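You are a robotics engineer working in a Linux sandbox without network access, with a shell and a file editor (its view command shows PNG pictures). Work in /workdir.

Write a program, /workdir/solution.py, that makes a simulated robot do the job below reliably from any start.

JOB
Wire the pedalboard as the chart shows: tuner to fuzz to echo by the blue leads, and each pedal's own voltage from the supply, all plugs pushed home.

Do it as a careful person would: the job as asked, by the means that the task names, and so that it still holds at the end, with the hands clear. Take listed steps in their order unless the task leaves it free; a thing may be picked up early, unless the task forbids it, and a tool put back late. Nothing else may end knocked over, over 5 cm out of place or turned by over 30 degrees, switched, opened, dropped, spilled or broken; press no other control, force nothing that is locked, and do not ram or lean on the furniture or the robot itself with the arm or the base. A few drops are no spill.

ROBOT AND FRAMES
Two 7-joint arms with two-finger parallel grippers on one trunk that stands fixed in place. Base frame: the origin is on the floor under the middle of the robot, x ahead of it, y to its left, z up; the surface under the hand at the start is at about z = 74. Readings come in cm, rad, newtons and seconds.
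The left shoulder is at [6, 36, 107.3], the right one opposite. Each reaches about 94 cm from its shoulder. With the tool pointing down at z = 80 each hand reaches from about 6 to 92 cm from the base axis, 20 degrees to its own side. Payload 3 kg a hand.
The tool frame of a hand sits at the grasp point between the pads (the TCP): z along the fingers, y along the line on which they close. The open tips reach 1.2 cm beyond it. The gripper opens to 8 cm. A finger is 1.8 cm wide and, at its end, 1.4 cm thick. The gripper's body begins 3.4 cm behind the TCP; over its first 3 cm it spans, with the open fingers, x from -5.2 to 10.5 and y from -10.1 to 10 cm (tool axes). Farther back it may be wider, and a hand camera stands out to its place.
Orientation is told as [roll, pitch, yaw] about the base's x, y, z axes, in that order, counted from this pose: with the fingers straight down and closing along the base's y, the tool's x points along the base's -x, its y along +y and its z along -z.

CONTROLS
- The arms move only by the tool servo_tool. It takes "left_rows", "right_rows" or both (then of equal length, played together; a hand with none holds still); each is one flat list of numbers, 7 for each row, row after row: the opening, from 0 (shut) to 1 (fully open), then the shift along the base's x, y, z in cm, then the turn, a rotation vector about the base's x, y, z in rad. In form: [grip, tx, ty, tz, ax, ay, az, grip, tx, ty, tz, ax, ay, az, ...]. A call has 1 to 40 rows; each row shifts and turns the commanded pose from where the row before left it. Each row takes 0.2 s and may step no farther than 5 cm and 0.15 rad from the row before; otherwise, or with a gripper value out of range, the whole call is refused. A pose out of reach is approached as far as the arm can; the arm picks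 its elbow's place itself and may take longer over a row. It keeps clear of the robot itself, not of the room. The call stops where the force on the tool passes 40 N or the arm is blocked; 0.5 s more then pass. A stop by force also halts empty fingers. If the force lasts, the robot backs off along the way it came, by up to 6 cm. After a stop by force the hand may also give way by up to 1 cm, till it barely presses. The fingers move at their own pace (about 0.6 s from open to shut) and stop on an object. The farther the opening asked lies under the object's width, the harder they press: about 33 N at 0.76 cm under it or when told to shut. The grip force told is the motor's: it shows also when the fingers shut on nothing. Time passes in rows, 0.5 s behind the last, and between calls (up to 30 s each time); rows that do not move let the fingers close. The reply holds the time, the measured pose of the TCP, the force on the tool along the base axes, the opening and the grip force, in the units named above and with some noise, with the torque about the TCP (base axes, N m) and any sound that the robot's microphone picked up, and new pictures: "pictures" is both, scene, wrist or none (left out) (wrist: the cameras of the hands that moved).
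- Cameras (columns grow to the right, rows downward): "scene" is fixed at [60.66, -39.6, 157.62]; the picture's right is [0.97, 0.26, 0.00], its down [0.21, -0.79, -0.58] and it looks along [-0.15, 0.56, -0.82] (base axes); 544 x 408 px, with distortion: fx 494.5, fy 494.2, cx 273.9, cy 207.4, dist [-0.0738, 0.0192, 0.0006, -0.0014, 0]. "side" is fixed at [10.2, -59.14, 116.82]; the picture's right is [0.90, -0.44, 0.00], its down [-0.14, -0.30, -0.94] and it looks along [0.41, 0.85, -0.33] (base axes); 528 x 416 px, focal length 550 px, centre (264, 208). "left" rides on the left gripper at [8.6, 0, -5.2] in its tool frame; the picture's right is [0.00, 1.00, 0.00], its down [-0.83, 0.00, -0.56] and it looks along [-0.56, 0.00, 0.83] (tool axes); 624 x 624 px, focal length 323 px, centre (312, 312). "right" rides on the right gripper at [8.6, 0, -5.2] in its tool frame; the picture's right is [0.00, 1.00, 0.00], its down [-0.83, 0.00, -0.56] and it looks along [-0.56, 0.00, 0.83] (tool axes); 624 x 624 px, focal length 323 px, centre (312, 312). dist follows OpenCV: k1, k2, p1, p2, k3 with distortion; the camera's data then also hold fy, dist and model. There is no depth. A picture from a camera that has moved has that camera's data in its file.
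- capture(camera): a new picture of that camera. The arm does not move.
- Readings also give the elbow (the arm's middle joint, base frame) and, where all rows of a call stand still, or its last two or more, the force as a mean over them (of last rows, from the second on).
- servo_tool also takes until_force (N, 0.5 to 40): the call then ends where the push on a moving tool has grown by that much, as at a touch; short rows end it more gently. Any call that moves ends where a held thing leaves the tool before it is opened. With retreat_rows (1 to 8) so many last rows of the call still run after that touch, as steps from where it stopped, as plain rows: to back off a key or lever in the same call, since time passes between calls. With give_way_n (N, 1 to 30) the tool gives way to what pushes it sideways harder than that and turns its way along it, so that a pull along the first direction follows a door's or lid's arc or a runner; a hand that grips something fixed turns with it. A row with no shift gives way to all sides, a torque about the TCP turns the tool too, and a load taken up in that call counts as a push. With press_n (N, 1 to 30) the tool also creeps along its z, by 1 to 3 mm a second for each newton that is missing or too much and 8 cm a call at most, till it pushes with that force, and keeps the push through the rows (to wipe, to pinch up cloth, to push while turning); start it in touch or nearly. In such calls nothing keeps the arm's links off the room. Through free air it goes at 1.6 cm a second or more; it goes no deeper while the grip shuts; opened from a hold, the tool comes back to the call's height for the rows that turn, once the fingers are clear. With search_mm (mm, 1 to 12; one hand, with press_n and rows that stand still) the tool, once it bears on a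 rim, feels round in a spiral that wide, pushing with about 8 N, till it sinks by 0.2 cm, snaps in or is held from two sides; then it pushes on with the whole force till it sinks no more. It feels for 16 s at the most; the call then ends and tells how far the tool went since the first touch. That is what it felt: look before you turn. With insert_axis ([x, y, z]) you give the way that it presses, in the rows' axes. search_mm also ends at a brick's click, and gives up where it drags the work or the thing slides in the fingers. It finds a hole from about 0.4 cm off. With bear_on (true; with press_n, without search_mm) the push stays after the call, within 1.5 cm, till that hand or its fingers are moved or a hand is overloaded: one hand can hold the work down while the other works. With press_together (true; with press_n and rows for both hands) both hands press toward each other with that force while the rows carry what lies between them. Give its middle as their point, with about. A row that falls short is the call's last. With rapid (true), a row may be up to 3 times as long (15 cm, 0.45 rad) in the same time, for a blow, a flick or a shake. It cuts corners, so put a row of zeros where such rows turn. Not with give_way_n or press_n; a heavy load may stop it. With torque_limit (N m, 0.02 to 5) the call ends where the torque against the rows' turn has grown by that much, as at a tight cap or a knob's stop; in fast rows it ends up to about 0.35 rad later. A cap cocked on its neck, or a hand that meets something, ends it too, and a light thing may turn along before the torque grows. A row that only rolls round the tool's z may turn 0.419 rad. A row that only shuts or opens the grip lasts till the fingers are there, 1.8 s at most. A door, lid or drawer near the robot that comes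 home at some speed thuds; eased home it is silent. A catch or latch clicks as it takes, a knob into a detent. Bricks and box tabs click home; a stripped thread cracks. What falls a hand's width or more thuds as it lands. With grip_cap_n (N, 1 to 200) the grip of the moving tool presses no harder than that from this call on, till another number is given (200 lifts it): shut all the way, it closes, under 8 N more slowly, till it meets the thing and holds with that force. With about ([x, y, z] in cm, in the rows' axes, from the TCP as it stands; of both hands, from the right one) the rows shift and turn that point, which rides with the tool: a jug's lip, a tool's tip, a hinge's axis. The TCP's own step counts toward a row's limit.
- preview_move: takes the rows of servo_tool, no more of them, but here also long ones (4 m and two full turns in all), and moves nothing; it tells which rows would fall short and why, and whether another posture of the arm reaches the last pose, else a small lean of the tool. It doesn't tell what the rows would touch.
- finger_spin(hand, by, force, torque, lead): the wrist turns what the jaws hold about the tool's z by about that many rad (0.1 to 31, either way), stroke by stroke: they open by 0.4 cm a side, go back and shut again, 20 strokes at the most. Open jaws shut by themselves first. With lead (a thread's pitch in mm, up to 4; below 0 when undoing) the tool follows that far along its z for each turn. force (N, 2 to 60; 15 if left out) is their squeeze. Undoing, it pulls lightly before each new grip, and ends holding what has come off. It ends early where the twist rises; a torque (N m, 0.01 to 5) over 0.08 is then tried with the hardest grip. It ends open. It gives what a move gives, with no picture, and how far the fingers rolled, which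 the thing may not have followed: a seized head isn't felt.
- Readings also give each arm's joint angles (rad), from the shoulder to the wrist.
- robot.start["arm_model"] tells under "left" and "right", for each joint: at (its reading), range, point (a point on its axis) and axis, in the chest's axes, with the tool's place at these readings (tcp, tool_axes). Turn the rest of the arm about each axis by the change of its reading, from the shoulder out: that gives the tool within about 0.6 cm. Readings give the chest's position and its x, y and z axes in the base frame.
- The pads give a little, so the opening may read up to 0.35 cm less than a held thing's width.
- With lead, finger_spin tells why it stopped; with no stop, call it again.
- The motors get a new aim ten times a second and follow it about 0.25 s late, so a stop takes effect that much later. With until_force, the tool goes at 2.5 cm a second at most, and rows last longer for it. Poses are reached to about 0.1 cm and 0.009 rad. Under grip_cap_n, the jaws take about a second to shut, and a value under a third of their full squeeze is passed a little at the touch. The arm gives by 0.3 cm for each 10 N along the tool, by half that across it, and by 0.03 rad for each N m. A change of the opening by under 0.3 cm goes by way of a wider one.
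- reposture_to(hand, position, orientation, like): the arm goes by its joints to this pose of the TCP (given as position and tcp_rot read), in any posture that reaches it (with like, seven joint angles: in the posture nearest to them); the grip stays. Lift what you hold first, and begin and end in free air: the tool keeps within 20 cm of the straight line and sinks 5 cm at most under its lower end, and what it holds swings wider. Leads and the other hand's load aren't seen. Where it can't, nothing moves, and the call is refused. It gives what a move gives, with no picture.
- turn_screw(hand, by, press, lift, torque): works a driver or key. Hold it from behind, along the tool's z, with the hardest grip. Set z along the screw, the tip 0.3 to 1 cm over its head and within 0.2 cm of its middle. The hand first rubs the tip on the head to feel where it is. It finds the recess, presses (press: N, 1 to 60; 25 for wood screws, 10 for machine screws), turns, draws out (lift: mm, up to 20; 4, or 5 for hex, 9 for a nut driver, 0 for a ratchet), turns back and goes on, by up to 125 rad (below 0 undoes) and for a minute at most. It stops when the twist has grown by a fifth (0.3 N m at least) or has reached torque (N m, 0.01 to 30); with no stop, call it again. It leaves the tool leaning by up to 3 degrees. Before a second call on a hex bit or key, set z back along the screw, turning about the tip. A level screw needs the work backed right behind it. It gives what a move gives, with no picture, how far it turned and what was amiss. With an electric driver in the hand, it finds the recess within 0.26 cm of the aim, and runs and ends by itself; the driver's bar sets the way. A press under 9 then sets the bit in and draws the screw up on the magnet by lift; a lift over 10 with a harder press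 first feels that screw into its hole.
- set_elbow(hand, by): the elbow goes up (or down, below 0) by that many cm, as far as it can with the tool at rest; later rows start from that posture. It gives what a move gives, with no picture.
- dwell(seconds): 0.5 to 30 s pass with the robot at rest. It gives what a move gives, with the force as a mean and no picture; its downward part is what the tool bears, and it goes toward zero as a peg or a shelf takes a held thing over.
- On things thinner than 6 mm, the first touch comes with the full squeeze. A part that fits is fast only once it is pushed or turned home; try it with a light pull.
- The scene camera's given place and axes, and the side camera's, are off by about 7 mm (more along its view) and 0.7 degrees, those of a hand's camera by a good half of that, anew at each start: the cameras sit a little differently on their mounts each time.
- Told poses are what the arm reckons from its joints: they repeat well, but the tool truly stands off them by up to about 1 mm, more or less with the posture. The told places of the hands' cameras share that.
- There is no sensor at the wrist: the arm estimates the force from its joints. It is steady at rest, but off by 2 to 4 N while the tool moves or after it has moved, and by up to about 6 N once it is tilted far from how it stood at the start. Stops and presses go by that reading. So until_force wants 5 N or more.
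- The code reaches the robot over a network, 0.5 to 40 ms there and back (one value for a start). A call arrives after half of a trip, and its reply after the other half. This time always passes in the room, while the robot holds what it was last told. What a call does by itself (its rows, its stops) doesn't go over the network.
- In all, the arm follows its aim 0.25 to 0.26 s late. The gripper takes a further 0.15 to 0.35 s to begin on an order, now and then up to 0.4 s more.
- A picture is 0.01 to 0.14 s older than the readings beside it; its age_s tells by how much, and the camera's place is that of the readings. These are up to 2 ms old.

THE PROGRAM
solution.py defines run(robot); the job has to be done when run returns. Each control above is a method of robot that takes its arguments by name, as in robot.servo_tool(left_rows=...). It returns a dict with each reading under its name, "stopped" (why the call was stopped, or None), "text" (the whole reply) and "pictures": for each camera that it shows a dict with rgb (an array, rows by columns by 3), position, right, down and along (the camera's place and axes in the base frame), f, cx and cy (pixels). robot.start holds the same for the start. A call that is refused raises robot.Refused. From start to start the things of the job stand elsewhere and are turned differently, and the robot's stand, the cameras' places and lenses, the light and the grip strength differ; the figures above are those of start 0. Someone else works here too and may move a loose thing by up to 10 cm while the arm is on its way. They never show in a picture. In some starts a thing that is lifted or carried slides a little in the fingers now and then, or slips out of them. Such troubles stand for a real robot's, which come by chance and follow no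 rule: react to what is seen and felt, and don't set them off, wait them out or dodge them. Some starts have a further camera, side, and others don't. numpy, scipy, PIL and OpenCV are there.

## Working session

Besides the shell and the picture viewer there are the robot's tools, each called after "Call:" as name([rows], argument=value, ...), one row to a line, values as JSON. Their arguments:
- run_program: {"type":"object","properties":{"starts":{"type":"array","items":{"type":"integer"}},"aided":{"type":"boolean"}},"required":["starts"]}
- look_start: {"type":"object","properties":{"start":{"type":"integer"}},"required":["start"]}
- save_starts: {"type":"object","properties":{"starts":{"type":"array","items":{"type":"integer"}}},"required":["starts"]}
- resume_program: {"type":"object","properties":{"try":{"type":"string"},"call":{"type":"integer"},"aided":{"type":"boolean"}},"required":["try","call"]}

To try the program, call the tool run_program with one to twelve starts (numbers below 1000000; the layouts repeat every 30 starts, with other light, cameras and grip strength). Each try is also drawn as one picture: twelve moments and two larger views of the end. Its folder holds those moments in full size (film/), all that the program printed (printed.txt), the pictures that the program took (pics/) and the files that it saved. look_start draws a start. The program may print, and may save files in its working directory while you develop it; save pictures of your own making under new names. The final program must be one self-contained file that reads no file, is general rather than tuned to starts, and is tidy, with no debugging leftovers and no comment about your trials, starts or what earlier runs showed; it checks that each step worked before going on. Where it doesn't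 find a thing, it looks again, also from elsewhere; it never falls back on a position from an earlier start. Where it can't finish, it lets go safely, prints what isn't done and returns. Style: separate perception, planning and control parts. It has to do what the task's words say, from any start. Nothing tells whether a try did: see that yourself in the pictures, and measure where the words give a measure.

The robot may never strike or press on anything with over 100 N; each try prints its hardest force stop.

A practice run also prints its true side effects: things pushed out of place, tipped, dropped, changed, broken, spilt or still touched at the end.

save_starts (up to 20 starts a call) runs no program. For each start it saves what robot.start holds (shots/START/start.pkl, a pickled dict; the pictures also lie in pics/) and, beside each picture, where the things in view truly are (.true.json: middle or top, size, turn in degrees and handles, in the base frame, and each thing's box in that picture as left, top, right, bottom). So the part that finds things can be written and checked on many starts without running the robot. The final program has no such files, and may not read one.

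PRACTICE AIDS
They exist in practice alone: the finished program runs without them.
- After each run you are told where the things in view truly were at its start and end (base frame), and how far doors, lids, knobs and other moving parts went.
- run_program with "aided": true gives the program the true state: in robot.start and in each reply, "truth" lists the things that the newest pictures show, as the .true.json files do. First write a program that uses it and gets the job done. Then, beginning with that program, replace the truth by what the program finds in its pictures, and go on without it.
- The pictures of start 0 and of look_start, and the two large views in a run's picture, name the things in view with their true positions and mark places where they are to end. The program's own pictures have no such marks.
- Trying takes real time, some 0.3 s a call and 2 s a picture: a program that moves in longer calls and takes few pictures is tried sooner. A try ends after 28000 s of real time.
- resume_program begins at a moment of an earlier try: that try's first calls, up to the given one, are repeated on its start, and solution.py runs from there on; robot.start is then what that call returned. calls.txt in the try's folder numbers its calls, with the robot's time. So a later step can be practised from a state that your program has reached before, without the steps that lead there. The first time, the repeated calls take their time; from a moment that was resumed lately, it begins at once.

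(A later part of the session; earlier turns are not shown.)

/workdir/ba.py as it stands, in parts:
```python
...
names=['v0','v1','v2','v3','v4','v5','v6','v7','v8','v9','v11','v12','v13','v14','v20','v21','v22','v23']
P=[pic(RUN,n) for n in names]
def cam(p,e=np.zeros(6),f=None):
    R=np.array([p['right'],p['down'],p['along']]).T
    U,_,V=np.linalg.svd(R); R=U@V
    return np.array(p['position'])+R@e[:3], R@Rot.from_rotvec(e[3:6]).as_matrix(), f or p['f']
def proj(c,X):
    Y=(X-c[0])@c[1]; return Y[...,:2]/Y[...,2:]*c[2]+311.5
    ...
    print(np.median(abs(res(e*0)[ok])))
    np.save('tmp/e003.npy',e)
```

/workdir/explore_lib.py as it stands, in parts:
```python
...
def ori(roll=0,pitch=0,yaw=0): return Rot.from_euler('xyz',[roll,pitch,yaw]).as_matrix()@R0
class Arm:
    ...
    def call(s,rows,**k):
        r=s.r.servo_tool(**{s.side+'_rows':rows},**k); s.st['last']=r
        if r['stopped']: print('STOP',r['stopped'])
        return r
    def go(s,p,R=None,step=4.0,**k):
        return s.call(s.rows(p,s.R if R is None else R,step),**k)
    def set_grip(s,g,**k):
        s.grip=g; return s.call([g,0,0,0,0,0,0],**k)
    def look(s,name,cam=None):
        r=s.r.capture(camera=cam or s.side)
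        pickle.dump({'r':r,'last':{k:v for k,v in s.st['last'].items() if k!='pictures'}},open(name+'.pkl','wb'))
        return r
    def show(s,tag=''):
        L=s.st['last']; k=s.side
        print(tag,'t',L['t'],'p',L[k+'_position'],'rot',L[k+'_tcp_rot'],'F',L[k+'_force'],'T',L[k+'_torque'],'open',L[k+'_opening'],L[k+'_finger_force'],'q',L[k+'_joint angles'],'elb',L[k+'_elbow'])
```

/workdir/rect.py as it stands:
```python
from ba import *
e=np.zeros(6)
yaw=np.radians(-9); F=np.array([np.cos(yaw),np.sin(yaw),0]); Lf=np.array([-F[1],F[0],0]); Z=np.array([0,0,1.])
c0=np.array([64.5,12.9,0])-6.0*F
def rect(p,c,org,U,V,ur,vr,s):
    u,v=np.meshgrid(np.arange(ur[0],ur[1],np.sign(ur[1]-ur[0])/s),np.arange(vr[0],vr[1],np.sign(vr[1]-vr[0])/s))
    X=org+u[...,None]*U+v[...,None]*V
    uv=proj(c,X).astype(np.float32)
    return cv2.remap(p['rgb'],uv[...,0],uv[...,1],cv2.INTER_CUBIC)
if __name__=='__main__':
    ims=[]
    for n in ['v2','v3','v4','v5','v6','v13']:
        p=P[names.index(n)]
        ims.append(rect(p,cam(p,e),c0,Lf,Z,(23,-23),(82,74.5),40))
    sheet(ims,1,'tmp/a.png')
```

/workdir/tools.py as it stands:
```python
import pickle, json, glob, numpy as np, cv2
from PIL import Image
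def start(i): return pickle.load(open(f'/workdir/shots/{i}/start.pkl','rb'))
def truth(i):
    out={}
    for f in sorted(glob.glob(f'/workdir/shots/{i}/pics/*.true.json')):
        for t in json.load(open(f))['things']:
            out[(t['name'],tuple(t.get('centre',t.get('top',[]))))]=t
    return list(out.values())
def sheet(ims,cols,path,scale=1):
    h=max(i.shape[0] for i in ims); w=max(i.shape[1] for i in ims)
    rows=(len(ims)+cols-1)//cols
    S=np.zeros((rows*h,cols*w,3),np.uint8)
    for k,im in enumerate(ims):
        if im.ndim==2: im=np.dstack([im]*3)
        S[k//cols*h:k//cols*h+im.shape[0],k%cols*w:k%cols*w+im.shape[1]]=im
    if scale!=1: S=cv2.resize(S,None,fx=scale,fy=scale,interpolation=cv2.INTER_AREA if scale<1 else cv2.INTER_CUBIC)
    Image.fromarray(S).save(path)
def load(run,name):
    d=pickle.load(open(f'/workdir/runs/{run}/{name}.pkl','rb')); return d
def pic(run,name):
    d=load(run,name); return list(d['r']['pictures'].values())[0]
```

View /workdir/tmp/a.png

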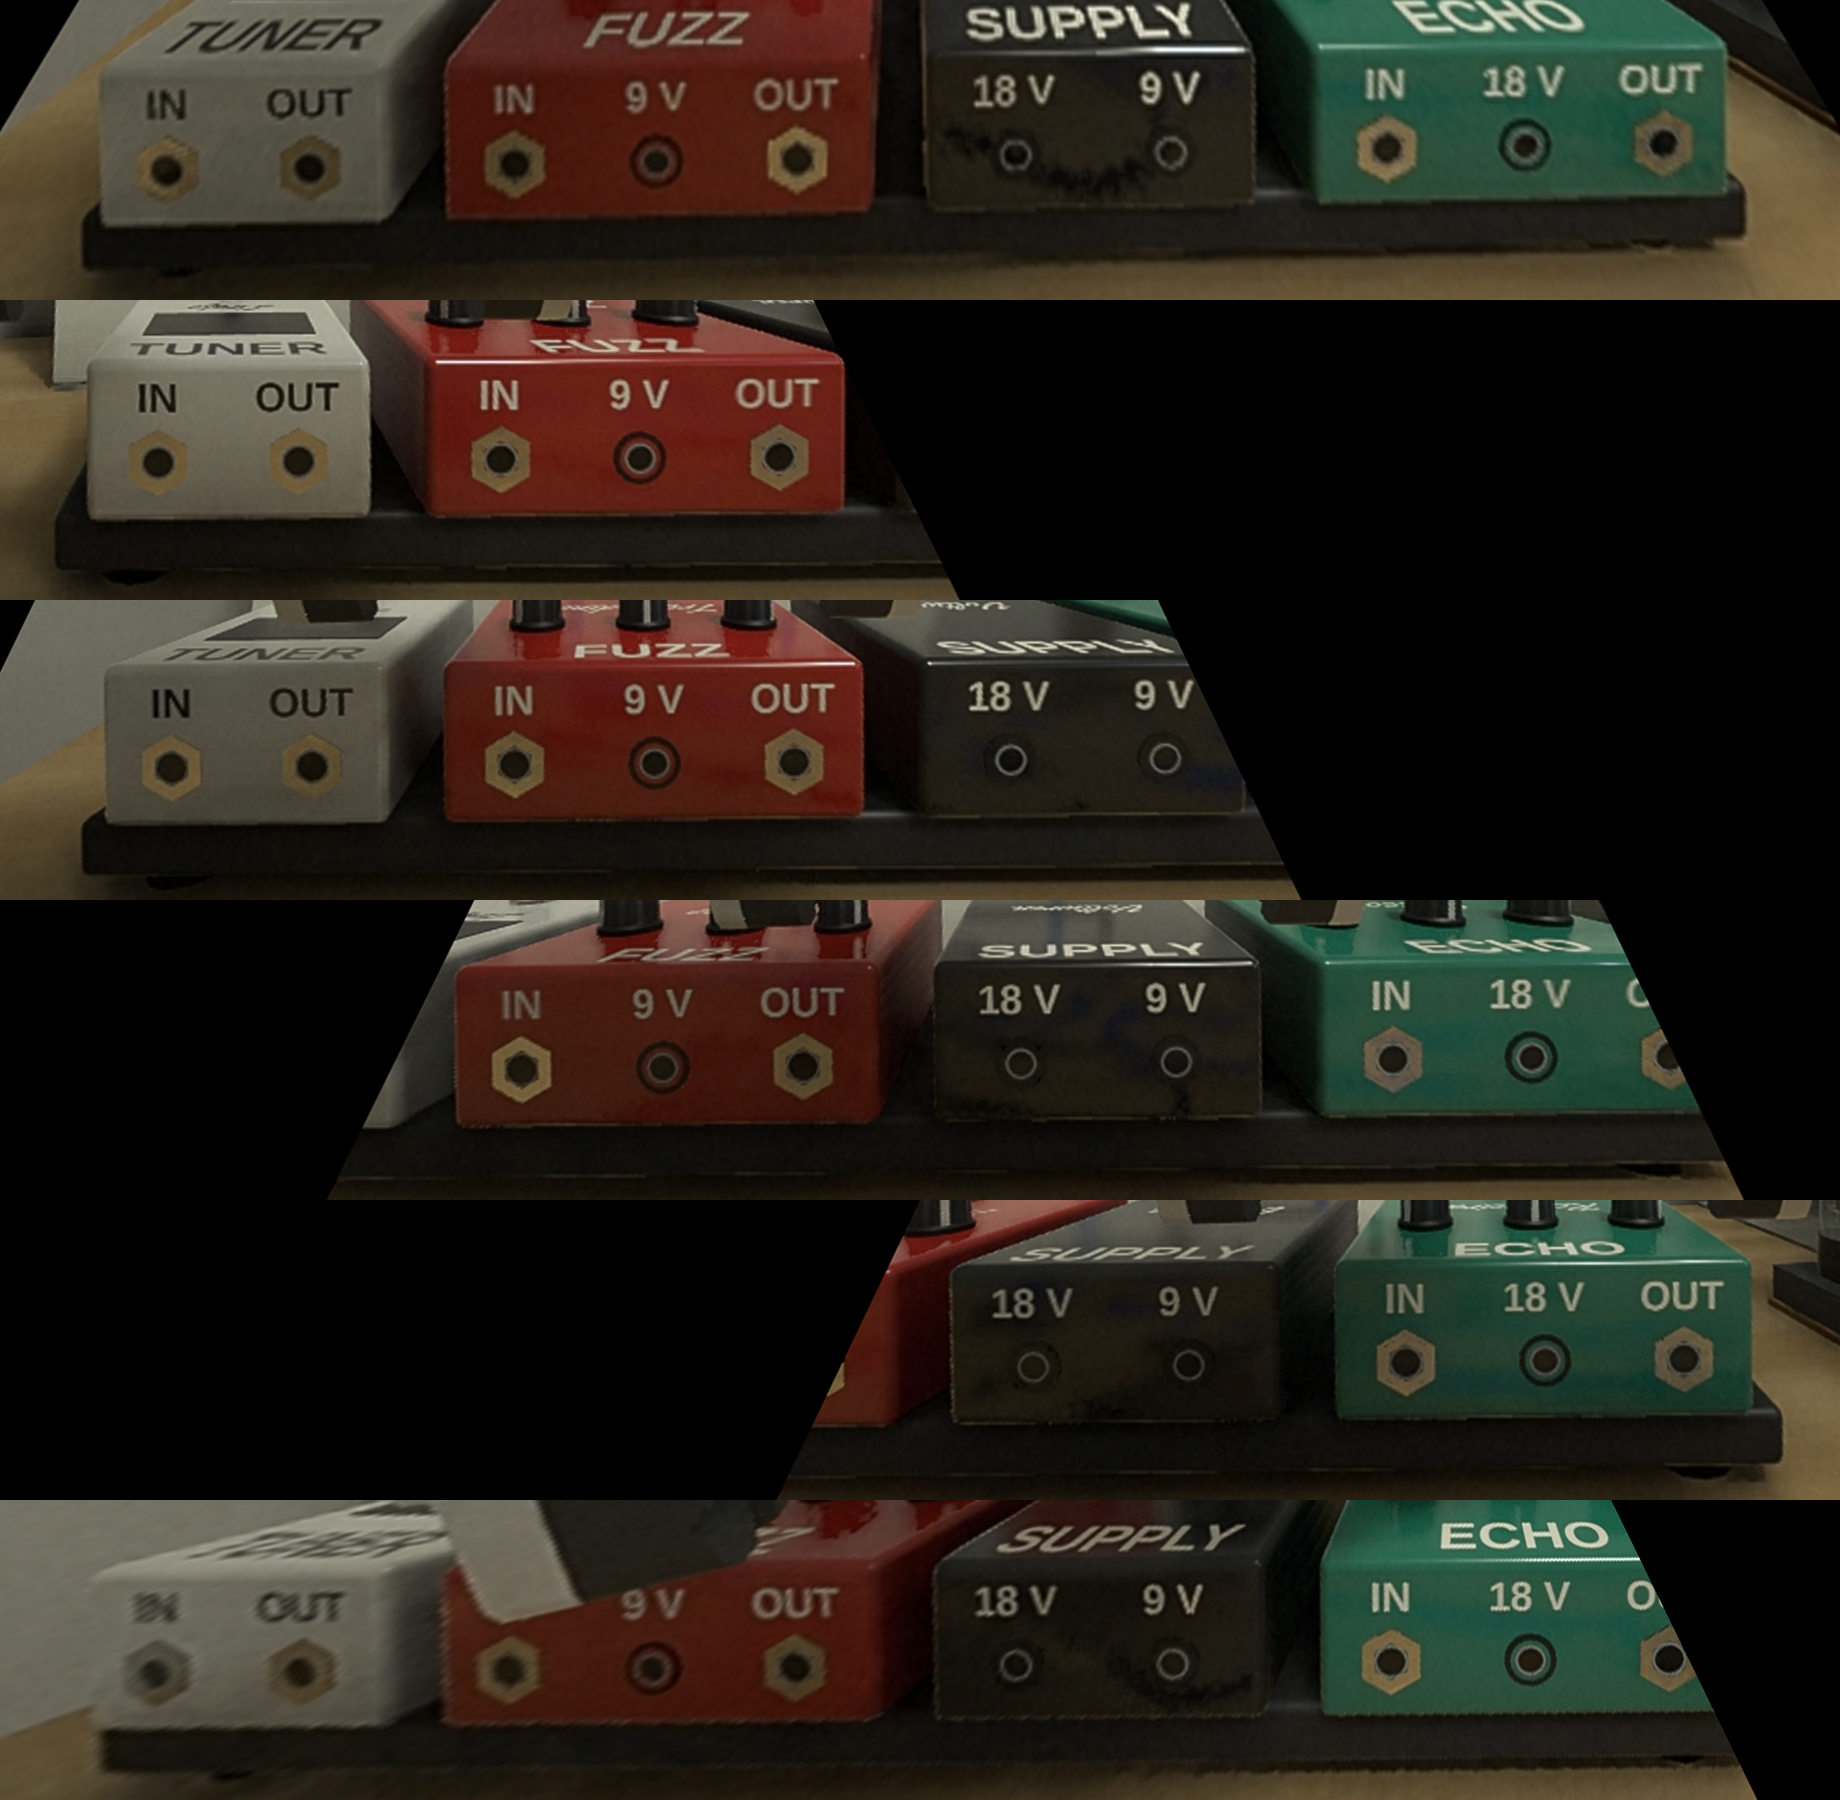

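```bash
cd /workdir && cat > ba2.py <<'E'
from rect import *
S=np.array([(920-x)/40 for x in (170,310,514,654,794,1012,1166,1388,1528,1667)])
kind=[0,0,0,1,0,1,1,0,1,0]
sc=30
yy,xx=np.mgrid[-18:19,-18:19]/sc; rr=np.hypot(xx,yy)
sig=lambda x:1/(1+np.exp(-x/0.025))
T0=(sig(rr-0.36)).astype(np.float32); T1=np.exp(-((rr-0.35)/0.06)**2).astype(np.float32)
e=np.zeros(6); zs=np.full(10,77.9); fs=np.zeros(10)
pts=np.array([c0+s*Lf+77.9*Z for s in S])
for it in range(3):
    obs=[]
    for n,p in zip(names,P):
        if n in('v11','v12','v20','v22','v23','v21'):continue
        c=cam(p,e)
        for k,X in enumerate(pts):
            uv=proj(c,X)
            if (X-c[0])@c[1][:,2]<0 or uv.min()<20 or uv.max()>604 or (uv[1]>395 and (uv[0]<215 or uv[0]>410)) or np.linalg.norm(X-c[0])>30: continue
            w=1.3 if it==0 else 0.9
            im=rect(p,c,X,Lf,Z,(w,-w),(w,-w),sc).astype(np.float32).mean(2)
            r=cv2.matchTemplate(im,T1 if kind[k] else T0,cv2.TM_CCOEFF_NORMED)
            _,v,_,(i,j)=cv2.minMaxLoc(r)
            if v<0.55 or i in(0,r.shape[1]-1) or j in (0,r.shape[0]-1): continue
            di=0.5*(r[j,i-1]-r[j,i+1])/(r[j,i-1]-2*v+r[j,i+1]); dj=0.5*(r[j-1,i]-r[j+1,i])/(r[j-1,i]-2*v+r[j+1,i])
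            Y=X+Lf*(w-(i+di+18)/sc)+Z*(w-(j+dj+18)/sc)
            obs.append((names.index(n),k,proj(c,Y),v))
    def res(x):
        C=[cam(p,x[:6]) for p in P]; Q=x[6:36].reshape(10,3)
        return np.concatenate([proj(C[i],Q[k])-uv for i,k,uv,v in obs]+[x[:3]/0.4*0.3,x[3:6]/0.007*0.3])
    x=least_squares(res,np.r_[e,pts.ravel()],loss='soft_l1',f_scale=0.5).x; e=x[:6]; pts=x[6:].reshape(10,3)
    print(len(obs),e.round(4),np.sqrt(np.mean(res(x)**2)))
for X in pts: print(((X-c0)@np.array([F,Lf,Z]).T).round(3))
r=res(x)[:-6].reshape(-1,2)
for n in range(len(P)):
    m=[i for i,o in enumerate(obs) if o[0]==n]
    if m: print(names[n],len(m),r[m].mean(0).round(2),r[m].std(0).round(2))
np.save('tmp/e003.npy',e)
E
python3 ba2.py
```

```text
61 [ 0.1914  0.0604 -0.604   0.0084 -0.0048  0.0106] 0.690137095278063
63 [ 0.2049  0.0918 -0.6367  0.0092 -0.005   0.011 ] 0.6974435684421071
63 [ 0.2049  0.0932 -0.6376  0.0093 -0.005   0.011 ] 0.6965800185797966
[4.1000e-02 1.9212e+01 7.7888e+01]
[-0.087 15.606 77.96 ]
[-0.129 10.377 77.969]
[-0.167  6.776 77.98 ]
[-0.201  3.178 77.988]
[-0.122 -2.42  77.959]
[-0.155 -6.413 77.965]
[ -0.16  -11.982  77.967]
[ -0.143 -15.574  77.958]
[  0.206 -19.308  77.861]
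v2 8 [-0.56 -0.03] [0.32 0.48]
v3 5 [-0.07 -0.54] [0.28 0.15]
v4 7 [1.47 0.12] [0.64 0.19]
v5 7 [ 0.41 -0.33] [0.53 0.13]
v6 5 [-0.06 -0.87] [0.43 0.39]
v7 5 [0.45 0.21] [0.04 0.25]
v8 6 [-0.78  0.32] [0.47 0.23]
v9 6 [ 0.66 -0.08] [0.72 0.12]
v13 7 [-0.87  0.24] [0.55 0.28]
v14 7 [-0.55  0.52] [0.57 0.23]
```

```bash
cd /workdir && cat > rect2.py <<'E'
from rect import *
e=np.load('tmp/e003.npy')
ims=[]
for n in ['v22','v20','v21','v23']:
    p=P[names.index(n)]
    for cc,yw in (([43.2,28.7,74.7],100.5),([47.4,23.6,74.55],100)):
        a=np.radians(yw); U=np.array([np.cos(a),np.sin(a),0]); V=np.cross(Z,U)
        im=rect(p,cam(p,e),np.array(cc),U,V,(-5.5,4.5),(1.5,-1.5),80).copy()
        for k in range(-5,5): cv2.line(im,(int((k+5.5)*80),0),(int((k+5.5)*80),30 if k else 60),(255,255,0),1)
        ims.append(im)
sheet(ims,2,'tmp/a.png')
p=P[names.index('v11')];q=P[names.index('v12')]
ims=[rect(x,cam(x,e),c0+80.5*Z,Lf,F,(23,-23),(13,-2),25) for x in (p,q,P[0])]
sheet(ims,1,'tmp/b.png')
E
python3 rect2.py
```

```text
(no output)
```

View /workdir/tmp/a.png

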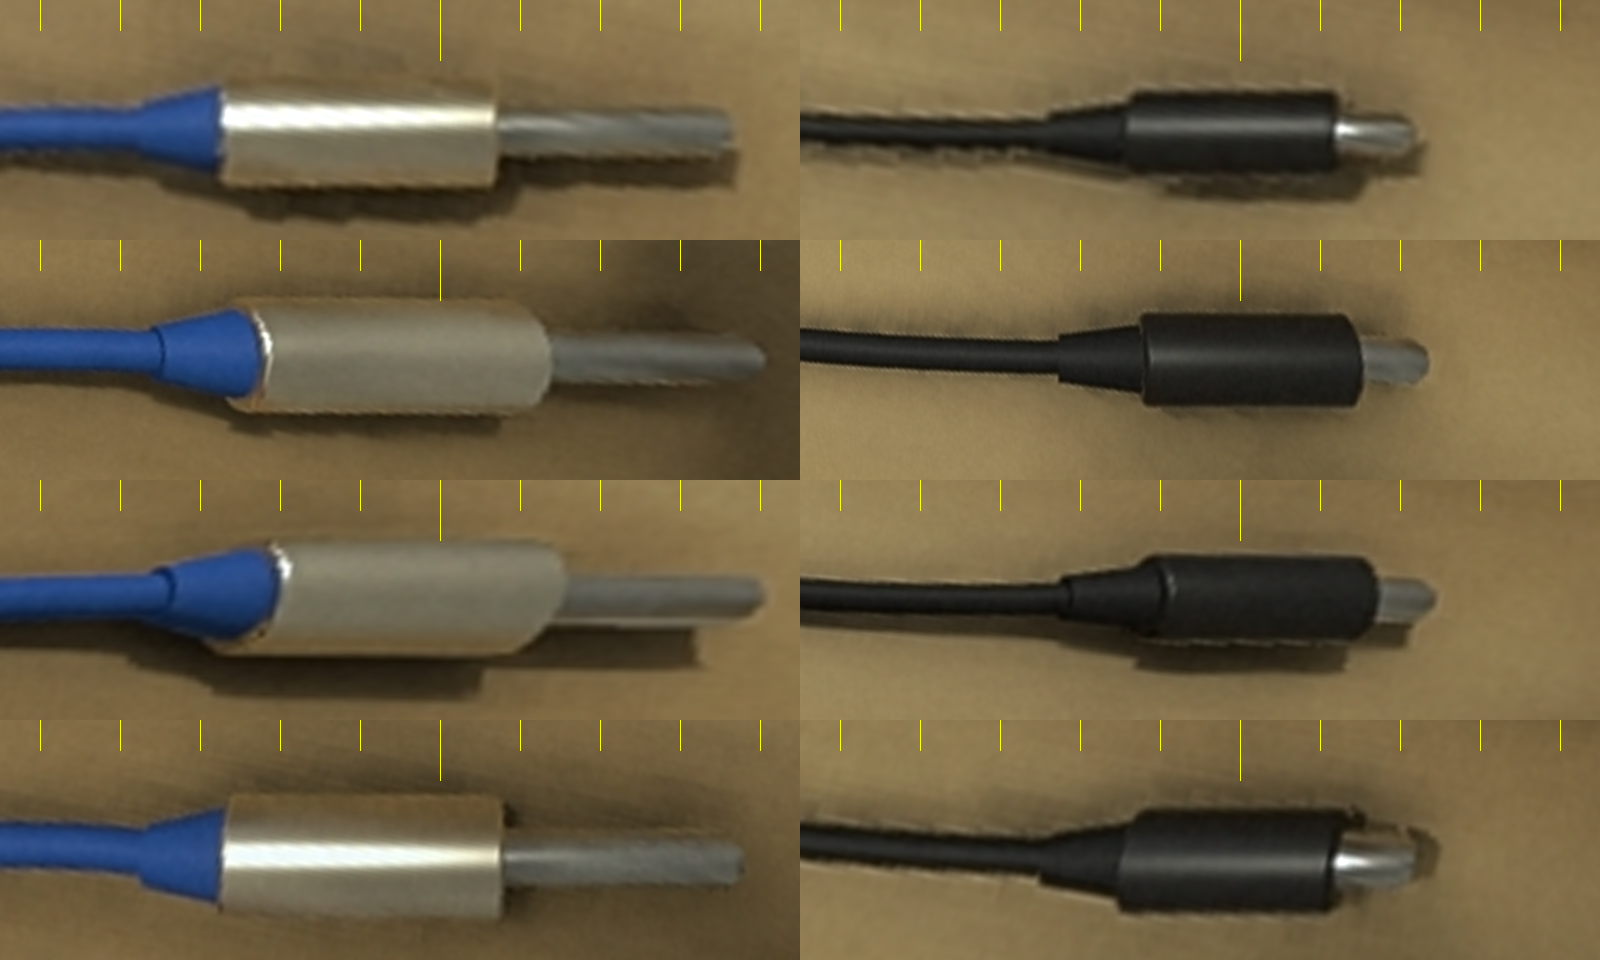

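View /workdir/tmp/b.png

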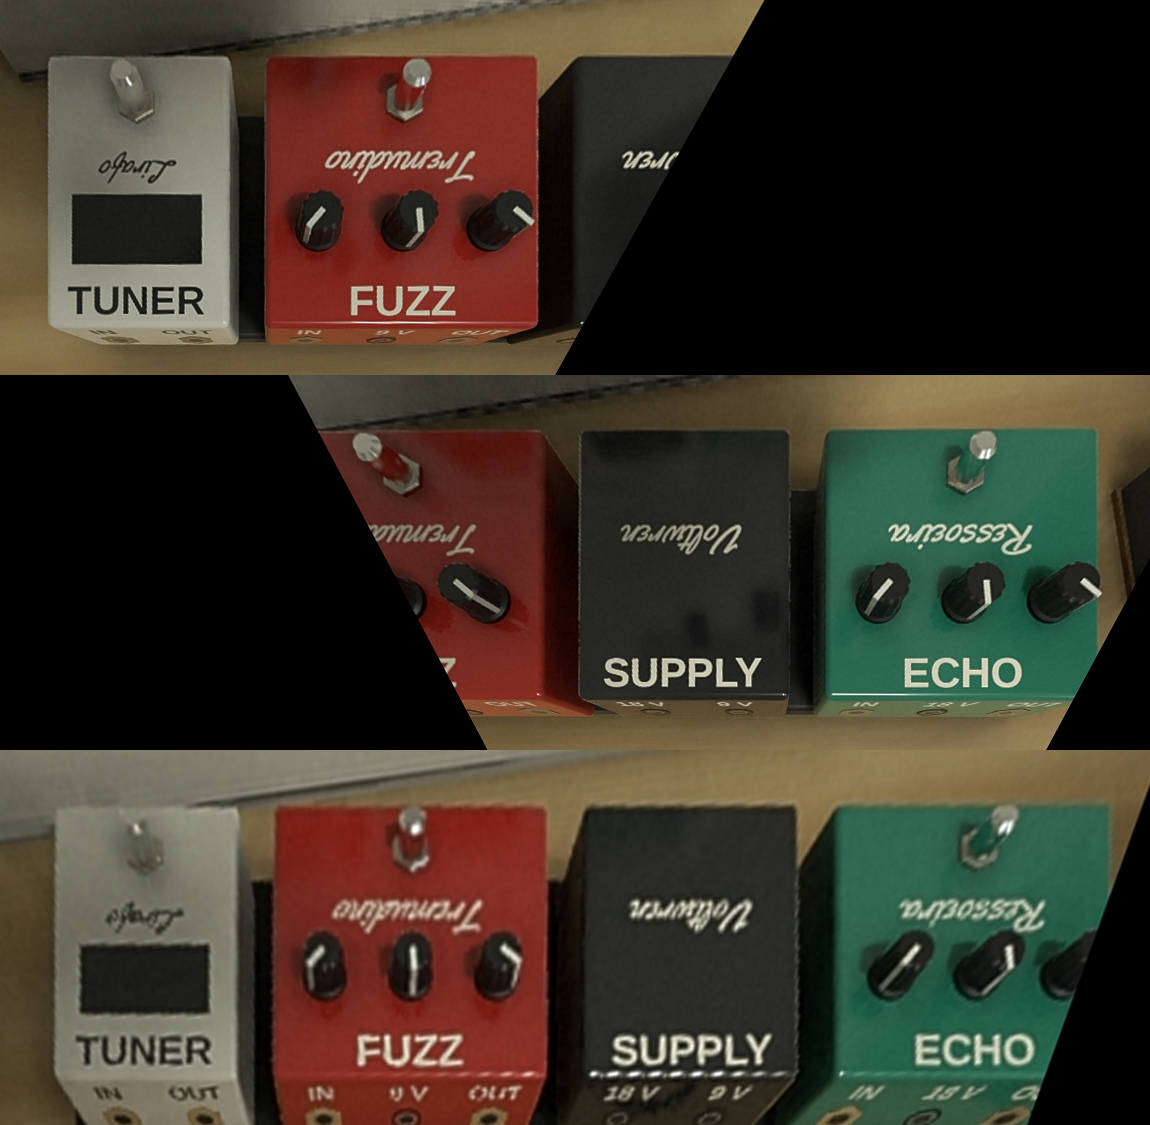

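```bash
cd /workdir && cat explore_lib.py > solution.py; cat >> solution.py <<'E'
import time
Z=np.array([0,0,1.])
def run(robot):
    st={'last':robot.start}
    L=Arm(robot,'left',st); Rr=Arm(robot,'right',st)
    t=time.time()
    Rr.go([40,-30,110],ori())
    yaw=np.radians(-9); f=np.array([np.cos(yaw),np.sin(yaw),0]); l=np.array([-f[1],f[0],0]); c=np.array([64.5,12.9,0])-6.15*f
    def plugs(r,name): return [x for x in r['truth'] if x['name']==name]
    def tr(tag):
        r=L.look(tag+'s','scene'); print(tag,[(x['name'][:5],x['centre'],x['yaw'],x['tilt']) for x in r['truth'] if 'plug' in x['name'] or 'board' in x['name']]); return r
    def do(tag,cen,a,kind,s):
        d=np.array([np.cos(a),np.sin(a),0])
        off,ahead,shaft=(-1.0,4.7,3.0) if kind=='patch' else (-0.3,2.5,1.0)
        g=np.array(cen)+off*d; g[2]=75.3
        L.grip=0.36
        L.go([*L.p[:2],86]); L.go([*g[:2],84],ori(0,0,a)); L.go([*g[:2],77.5],ori(0,0,a)); L.look(tag+'a')
        L.go(g,ori(0,0,a),step=0.5,until_force=8); L.show('down')
        L.set_grip(0); L.show('shut'); L.look(tag+'b')
        L.go([*g[:2],82],step=2); L.show('up'); L.look(tag+'c'); tr(tag+'c')
        h=77.95+75.3-(74.7 if kind=='patch' else 74.55)
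        hole=c+s*l+h*Z
        L.go(hole-(ahead+3)*f+3*Z,ori(0,0,yaw),step=2); L.go(hole-(ahead+0.6)*f,ori(0,0,yaw),step=1); L.go(hole-(ahead+0.6)*f,ori(0,0,yaw));L.show('pre'); L.look(tag+'d'); tr(tag+'d')
        for k in range(int((shaft+1.4)/0.2)):
            r=L.call([0,*(0.2*f),0,0,0]); 
            F=np.array(r['left_force']); print('  depth %.2f'%((L.p-hole)@f+ahead),'lat %.2f dz %.2f'%((L.p-hole)@l,(L.p-hole)[2]),(F@np.array([f,l,Z]).T).round(1),r['left_torque'],[x for x in r['text'].split('\n') if 'sound' in x or 'hear' in x or 'click' in x])
            if abs(F@f)>25: break
        L.look(tag+'e'); tr(tag+'e')
        L.call([0,*(-0.2*f),0,0,0]); L.show('relax')
        L.set_grip(0.27); L.show('rel'); L.go(L.p+6*Z,step=2); L.look(tag+'f'); return tr(tag+'f')
    r=do('A',[43.2,28.7,74.7],np.radians(100.5),'patch',15.6)
    L.go([50,25,100],ori()); L.look('A_top')
    r=do('B',[51.6,24.3,74.5],np.radians(100),'power',6.8)
    L.go([50,25,100],ori()); L.look('B_top')
    print('wall',time.time()-t)
E
```

```text
(no output)
```

Call:
run_program(starts=[0], aided=true)

```text
start 0: the program ran to its end; ended at 67 s after 82 calls; force stops 0; side effects: none; picture: runs/004_start0/film.png
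truly, at the start (base frame, cm): blue patch lead middle [43.2, 17.2, 74.3]; patch plug middle [39.0, 28.0, 74.7], turned 10.0 degrees; patch plug middle [43.2, 28.7, 74.7], turned 11.0 degrees; blue patch lead middle [48.1, 3.1, 74.4]; patch plug middle [50.8, -8.1, 74.7], turned -176.0 degrees; patch plug middle [46.7, -8.4, 74.7], turned -176.0 degrees; black power lead middle [51.3, 13.9, 74.3]; power plug middle [47.4, 23.6, 74.5], turned 10.0 degrees; power plug middle [51.6, 24.3, 74.5], turned 10.0 degrees; black power lead middle [37.8, 9.6, 74.3]; power plug middle [44.4, 1.5, 74.5], turned -152.0 degrees; power plug middle [40.7, -0.4, 74.5], turned -152.0 degrees; door lever middle [23.9, 55.1, 102.1], turned to -0.0 degrees (shut 0.0, open 40.0); pedalboard middle [64.5, 12.9, 77.9], turned -99.0 degrees; small valve middle [53.4, -18.4, 78.2], turned -30.0 degrees; fuse middle [47.5, -18.4, 76.0], turned -90.0 degrees
truly, at the end (base frame, cm): blue patch lead middle [48.0, 38.7, 73.5]; patch plug middle [46.8, 44.2, 58.7], turned -59.0 degrees; patch plug middle [60.3, 29.4, 77.8], turned -99.0 degrees; blue patch lead middle [48.1, 3.1, 74.4]; patch plug middle [50.8, -8.1, 74.7], turned -176.0 degrees; patch plug middle [46.7, -8.4, 74.7], turned -176.0 degrees; black power lead middle [51.3, 13.9, 74.3]; power plug middle [47.4, 23.6, 74.5], turned 10.0 degrees; power plug middle [51.6, 24.3, 74.5], turned 10.0 degrees; black power lead middle [37.8, 9.6, 74.3]; power plug middle [44.4, 1.5, 74.5], turned -152.0 degrees; power plug middle [40.7, -0.4, 74.5], turned -152.0 degrees; pedalboard middle [64.5, 12.9, 77.9], turned -99.0 degrees; pilot bulb middle [47.5, -23.6, 76.5], turned -90.0 degrees; small valve middle [53.4, -23.6, 78.2], turned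 -70.0 degrees; small valve middle [53.4, -18.4, 78.2], turned -30.0 degrees
truly, parts that move: door lever turns from 0 (shut) to 40 (open) degrees: -0 at the start, -0 to -0 on the way, -0 at the end
rot [-0.006, 0.002, -0.15] F [-0.1, 0.7, 0.0] T [-0.07, -0.24, 0.02] open 0.0 25.6 q [0.182, 0.468, 0.093, 2.286, -0.098, 0.393, 0.204] elb [27.1, 31.29, 131.79]
Bd [('patch', [46.8, 44.2, 58.7], -59.0, 3), ('patch', [60.3, 29.4, 77.8], -99.0, 90), ('patch', [50.8, -8.1, 74.7], -176.0, 90), ('patch', [46.7, -8.4, 74.7], -176.0, 90), ('power', [47.4, 23.6, 74.5], 10.0, 90), ('power', [51.6, 24.3, 74.5], 10.0, 90), ('power', [44.4, 1.5, 74.5], -152.0, 90), ('power', [40.7, -0.4, 74.5], -152.0, 90), ('pedal', [64.5, 12.9, 77.9], -99.0, 0)]
  depth -0.42 lat -0.02 dz 0.01 [-0.   1.4  1. ] [-0.26, -0.15, 0.2] []
  depth -0.26 lat 0.01 dz 0.03 [-1.4  1.8  0.7] [-0.26, -0.26, 0.12] []
  depth -0.04 lat -0.05 dz 0.05 [0.3 1.4 1.1] [-0.15, -0.11, 0.06] []
  depth 0.14 lat 0.00 dz 0.04 [-0.4  1.   0.5] [-0.05, -0.15, 0.06] []
  depth 0.35 lat 0.02 dz 0.04 [-0.9  0.7 -0.3] [0.0, -0.17, 0.04] []
  depth 0.58 lat -0.01 dz 0.04 [-2.5  1.4 -0.3] [-0.11, -0.21, 0.0] []
  depth 0.79 lat -0.08 dz 0.06 [-1.4  1.9 -0.6] [-0.19, -0.15, 0.01] []
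  depth 0.95 lat 0.02 dz 0.05 [-0.8  2.6 -0.1] [-0.18, -0.11, 0.0] []
  depth 1.18 lat 0.02 dz 0.01 [-0.5  2.4 -0.7] [-0.04, -0.08, 0.05] []
  depth 1.42 lat 0.01 dz 0.04 [-1.6  0.7 -1.1] [0.09, -0.2, -0.02] []
  depth 1.57 lat -0.05 dz 0.03 [-1.   0.3 -0.8] [0.13, -0.11, 0.04] []
Be [('patch', [46.8, 44.2, 58.7], -59.0, 3), ('patch', [60.3, 29.4, 77.8], -99.0, 90), ('patch', [50.8, -8.1, 74.7], -176.0, 90), ('patch', [46.7, -8.4, 74.7], -176.0, 90), ('power', [47.4, 23.6, 74.5], 10.0, 90), ('power', [51.6, 24.3, 74.5], 10.0, 90), ('power', [44.4, 1.5, 74.5], -152.0, 90), ('power', [40.7, -0.4, 74.5], -152.0, 90), ('pedal', [64.5, 12.9, 77.9], -99.0, 0)]
relax t 62.9 p [58.34, 20.78, 78.71] rot [-0.006, 0.002, -0.15] F [-0.3, 1.6, 1.3] T [-0.04, -0.04, 0.16] open 0.0 26.3 q [0.182, 0.504, 0.091, 2.215, -0.096, 0.426, 0.197] elb [28.0, 31.2, 131.02]
rel t 64.0 p [58.4, 20.74, 78.75] rot [-0.006, 0.002, -0.15] F [-1.1, 1.9, 0.9] T [-0.01, -0.11, 0.15] open 2.21 0.0 q [0.182, 0.504, 0.091, 2.213, -0.096, 0.428, 0.197] elb [28.0, 31.2, 131.02]
Bf [('patch', [46.8, 44.2, 58.7], -59.0, 3), ('patch', [60.3, 29.4, 77.8], -99.0, 90), ('patch', [50.8, -8.1, 74.7], -176.0, 90), ('patch', [46.7, -8.4, 74.7], -176.0, 90), ('power', [47.4, 23.6, 74.5], 10.0, 90), ('power', [51.6, 24.3, 74.5], 10.0, 90), ('power', [44.4, 1.5, 74.5], -152.0, 90), ('power', [40.7, -0.4, 74.5], -152.0, 90), ('pedal', [64.5, 12.9, 77.9], -99.0, 0)]
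wall 95.42694926261902
```

```bash
cd /workdir && cut -c1-420 runs/004_start0/printed.txt | head -48; python3 -c "
from tools import *
R='004_start0'
sheet([pic(R,n)['rgb'] for n in ['Aa','Ab','Ac','Ad','Ae','Af','Acs','Ads','A_top']],3,'tmp/a.png')
"
```

```text
down t 9.2 p [43.42, 27.72, 75.27] rot [-0.005, -0.002, 1.751] F [-0.9, 0.5, -0.1] T [0.09, -0.22, -0.06] open 2.86 0.1 q [0.351, 0.372, -0.059, 2.709, 0.304, 0.061, 1.744] elb [24.2, 29.89, 133.69]
shut t 10.1 p [43.43, 27.72, 75.26] rot [-0.005, -0.002, 1.751] F [-0.7, -0.8, -0.2] T [0.19, -0.25, -0.04] open 1.26 33.1 q [0.349, 0.372, -0.059, 2.709, 0.302, 0.061, 1.744] elb [24.2, 29.89, 133.69]
up t 11.5 p [43.35, 27.69, 81.94] rot [-0.004, -0.002, 1.751] F [-0.3, 0.9, -1.1] T [0.01, -0.07, 0.05] open 1.26 33.2 q [0.531, 0.12, -0.279, 2.773, 0.119, 0.251, 1.887] elb [17.2, 32.1, 137.69]
Ac [('patch', [38.6, 27.9, 74.7], 13.0, 90), ('patch', [43.1, 28.7, 81.4], 10.0, 90), ('patch', [50.8, -8.1, 74.7], -176.0, 90), ('patch', [46.7, -8.4, 74.7], -176.0, 90), ('power', [47.4, 23.6, 74.5], 10.0, 90), ('power', [51.6, 24.3, 74.5], 10.0, 90), ('power', [44.4, 1.5, 74.5], -152.0, 90), ('power', [40.7, -0.4, 74.5], -152.0, 90), ('pedal', [64.5, 12.9, 77.9], -99.0, 0)]
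pre t 17.2 p [55.69, 30.16, 78.53] rot [0.002, 0.007, -0.161] F [-0.9, 2.2, 1.1] T [-0.09, 0.05, 0.02] open 1.26 32.9 q [0.084, 0.428, 0.028, 2.368, -0.04, 0.353, -0.012] elb [26.49, 33.98, 132.59]
Ad [('patch', [43.4, 44.5, 58.1], -64.0, 5), ('patch', [56.7, 30.0, 78.0], -99.0, 90), ('patch', [50.8, -8.1, 74.7], -176.0, 90), ('patch', [46.7, -8.4, 74.7], -176.0, 90), ('power', [47.4, 23.6, 74.5], 10.0, 90), ('power', [51.6, 24.3, 74.5], 10.0, 90), ('power', [44.4, 1.5, 74.5], -152.0, 90), ('power', [40.7, -0.4, 74.5], -152.0, 90), ('pedal', [64.5, 12.9, 77.9], -99.0, 0)]
  depth -0.35 lat 0.07 dz -0.04 [-0.9  2.5  1.7] [-0.1, 0.01, -0.04] []
  depth -0.14 lat 0.05 dz -0.06 [-0.7  2.   1. ] [-0.04, 0.0, 0.06] []
  depth 0.05 lat 0.01 dz -0.02 [-2.1  1.9 -0.5] [-0.09, -0.14, 0.0] []
  depth 0.25 lat 0.00 dz -0.05 [-1.5  0.1 -2.4] [-0.01, 0.11, 0.02] []
  depth 0.34 lat 0.04 dz -0.09 [-3.2 -1.6 -4.8] [0.0, 0.15, -0.02] []
  depth 0.66 lat -0.00 dz -0.13 [-1.3 -1.7 -3.2] [0.0, 0.26, -0.06] []
  depth 0.80 lat 0.01 dz -0.11 [-1.8 -1.5 -3.5] [-0.08, 0.21, -0.16] []
  depth 0.99 lat 0.02 dz -0.13 [-2.1 -1.3 -3.5] [-0.12, 0.2, -0.21] []
  depth 1.19 lat 0.01 dz -0.13 [-4.5 -1.3 -3.6] [-0.13, 0.03, -0.19] []
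  depth 1.37 lat -0.01 dz -0.11 [-3.8  0.2 -3. ] [-0.22, 0.09, -0.23] []
  depth 1.54 lat -0.01 dz -0.14 [-4.   0.6 -2.8] [-0.19, 0.12, -0.26] []
  depth 1.75 lat -0.00 dz -0.13 [-2.9 -0.3 -2.4] [-0.1, 0.27, -0.27] []
  depth 1.82 lat -0.00 dz -0.14 [-5.4 -1.4 -0.8] [0.01, 0.21, -0.26] []
  depth 1.97 lat -0.01 dz -0.15 [-10.2  -2.4   0.4] [0.04, 0.17, -0.29] []
  depth 2.03 lat 0.01 dz -0.13 [-13.   -3.4   0.9] [0.1, 0.05, -0.24] []
  depth 2.32 lat -0.00 dz -0.14 [-10.8  -2.6   0.8] [0.11, 0.02, -0.15] []
  depth 2.54 lat -0.01 dz -0.13 [-10.7  -1.7   0.8] [0.04, 0.11, -0.17] []
  depth 2.73 lat 0.00 dz -0.14 [-11.   -1.1   0.6] [-0.03, 0.07, -0.17] []
  depth 2.93 lat -0.01 dz -0.15 [-12.8  -2.3   1.3] [0.02, -0.14, -0.07] ['heard: snap']
  depth 3.05 lat -0.02 dz -0.16 [-15.5  -2.7   2.5] [-0.03, -0.13, -0.07] []
  depth 3.07 lat -0.02 dz -0.19 [-19.2  -1.1   3.4] [-0.05, -0.11, -0.06] []
  depth 3.26 lat 0.00 dz -0.23 [-18.6  -0.3   1.1] [-0.09, 0.0, -0.03] []
Ae [('patch', [46.8, 44.2, 58.7], -59.0, 3), ('patch', [60.3, 29.4, 77.8], -99.0, 90), ('patch', [50.8, -8.1, 74.7], -176.0, 90), ('patch', [46.7, -8.4, 74.7], -176.0, 90), ('power', [47.4, 23.6, 74.5], 10.0, 90), ('power', [51.6, 24.3, 74.5], 10.0, 90), ('power', [44.4, 1.5, 74.5], -152.0, 90), ('power', [40.7, -0.4, 74.5], -152.0, 90), ('pedal', [64.5, 12.9, 77.9], -99.0, 0)]
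relax t 34.4 p [59.44, 29.5, 78.31] rot [0.002, 0.019, -0.163] F [-14.3, 0.5, -0.5] T [-0.12, 0.02, -0.02] open 1.26 33.3 q [0.087, 0.503, 0.03, 2.225, -0.038, 0.433, -0.012] elb [28.4, 33.8, 130.99]
rel t 36.4 p [59.44, 29.5, 78.32] rot [0.002, 0.019, -0.163] F [-1.1, 1.4, 0.4] T [-0.05, -0.12, -0.06] open 2.18 0.0 q [0.087, 0.503, 0.03, 2.225, -0.038, 0.433, -0.012] elb [28.3, 33.83, 130.98]
Af [('patch', [46.8, 44.2, 58.7], -59.0, 3), ('patch', [60.3, 29.4, 77.8], -99.0, 90), ('patch', [50.8, -8.1, 74.7], -176.0, 90), ('patch', [46.7, -8.4, 74.7], -176.0, 90), ('power', [47.4, 23.6, 74.5], 10.0, 90), ('power', [51.6, 24.3, 74.5], 10.0, 90), ('power', [44.4, 1.5, 74.5], -152.0, 90), ('power', [40.7, -0.4, 74.5], -152.0, 90), ('pedal', [64.5, 12.9, 77.9], -99.0, 0)]
STOP stopped in row 4 (left hand): the force on the tool changed by as much as was asked; the commanded pose now lies on the row's line, as far along as the tool got
down t 45.9 p [51.72, 23.97, 76.94] rot [-0.011, 0.0, 1.745] F [-0.4, 1.6, 0.8] T [-0.11, -0.09, -0.08] open 2.86 0.1 q [0.471, 0.436, -0.166, 2.452, 0.264, 0.258, 1.81] elb [25.08, 27.8, 132.5]
shut t 47.0 p [51.72, 23.98, 76.99] rot [-0.004, 0.002, 1.745] F [1.2, 1.8, -0.1] T [-0.11, 0.15, -0.06] open 0.0 25.7 q [0.468, 0.435, -0.164, 2.45, 0.265, 0.267, 1.808] elb [25.09, 27.91, 132.49]
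up t 48.2 p [51.6, 24.03, 81.95] rot [0.0, 0.002, 1.746] F [0.3, 1.3, 0.8] T [-0.19, 0.1, -0.02] open 0.0 25.7 q [0.527, 0.29, -0.241, 2.487, 0.19, 0.379, 1.864] elb [21.39, 29.3, 135.31]
Bc [('patch', [46.8, 44.2, 58.7], -59.0, 3), ('patch', [60.3, 29.4, 77.8], -99.0, 90), ('patch', [50.8, -8.1, 74.7], -176.0, 90), ('patch', [46.7, -8.4, 74.7], -176.0, 90), ('power', [47.4, 23.6, 74.5], 10.0, 90), ('power', [51.6, 24.3, 74.5], 10.0, 90), ('power', [44.4, 1.5, 74.5], -152.0, 90), ('power', [40.7, -0.4, 74.5], -152.0, 90), ('pedal', [64.5, 12.9, 77.9], -99.0, 0)]
pre t 53.9 p [56.38, 21.05, 78.75] rot [-0.006, 0.002, -0.15] F [-0.1, 0.7, 0.0] T [-0.07, -0.24, 0.02] open 0.0 25.6 q [0.182, 0.468, 0.093, 2.286, -0.098, 0.393, 0.204] elb [27.1, 31.29, 131.79]
Bd [('patch', [46.8, 44.2, 58.7], -59.0, 3), ('patch', [60.3, 29.4, 77.8], -99.0, 90), ('patch', [50.8, -8.1, 74.7], -176.0, 90), ('patch', [46.7, -8.4, 74.7], -176.0, 90), ('power', [47.4, 23.6, 74.5], 10.0, 90), ('power', [51.6, 24.3, 74.5], 10.0, 90), ('power', [44.4, 1.5, 74.5], -152.0, 90), ('power', [40.7, -0.4, 74.5], -152.0, 90), ('pedal', [64.5, 12.9, 77.9], -99.0, 0)]
  depth -0.42 lat -0.02 dz 0.01 [-0.   1.4  1. ] [-0.26, -0.15, 0.2] []
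  depth -0.26 lat 0.01 dz 0.03 [-1.4  1.8  0.7] [-0.26, -0.26, 0.12] []
  depth -0.04 lat -0.05 dz 0.05 [0.3 1.4 1.1] [-0.15, -0.11, 0.06] []
  depth 0.14 lat 0.00 dz 0.04 [-0.4  1.   0.5] [-0.05, -0.15, 0.06] []
  depth 0.35 lat 0.02 dz 0.04 [-0.9  0.7 -0.3] [0.0, -0.17, 0.04] []
  depth 0.58 lat -0.01 dz 0.04 [-2.5  1.4 -0.3] [-0.11, -0.21, 0.0] []
  depth 0.79 lat -0.08 dz 0.06 [-1.4  1.9 -0.6] [-0.19, -0.15, 0.01] []
  depth 0.95 lat 0.02 dz 0.05 [-0.8  2.6 -0.1] [-0.18, -0.11, 0.0] []
  depth 1.18 lat 0.02 dz 0.01 [-0.5  2.4 -0.7] [-0.04, -0.08, 0.05] []
```

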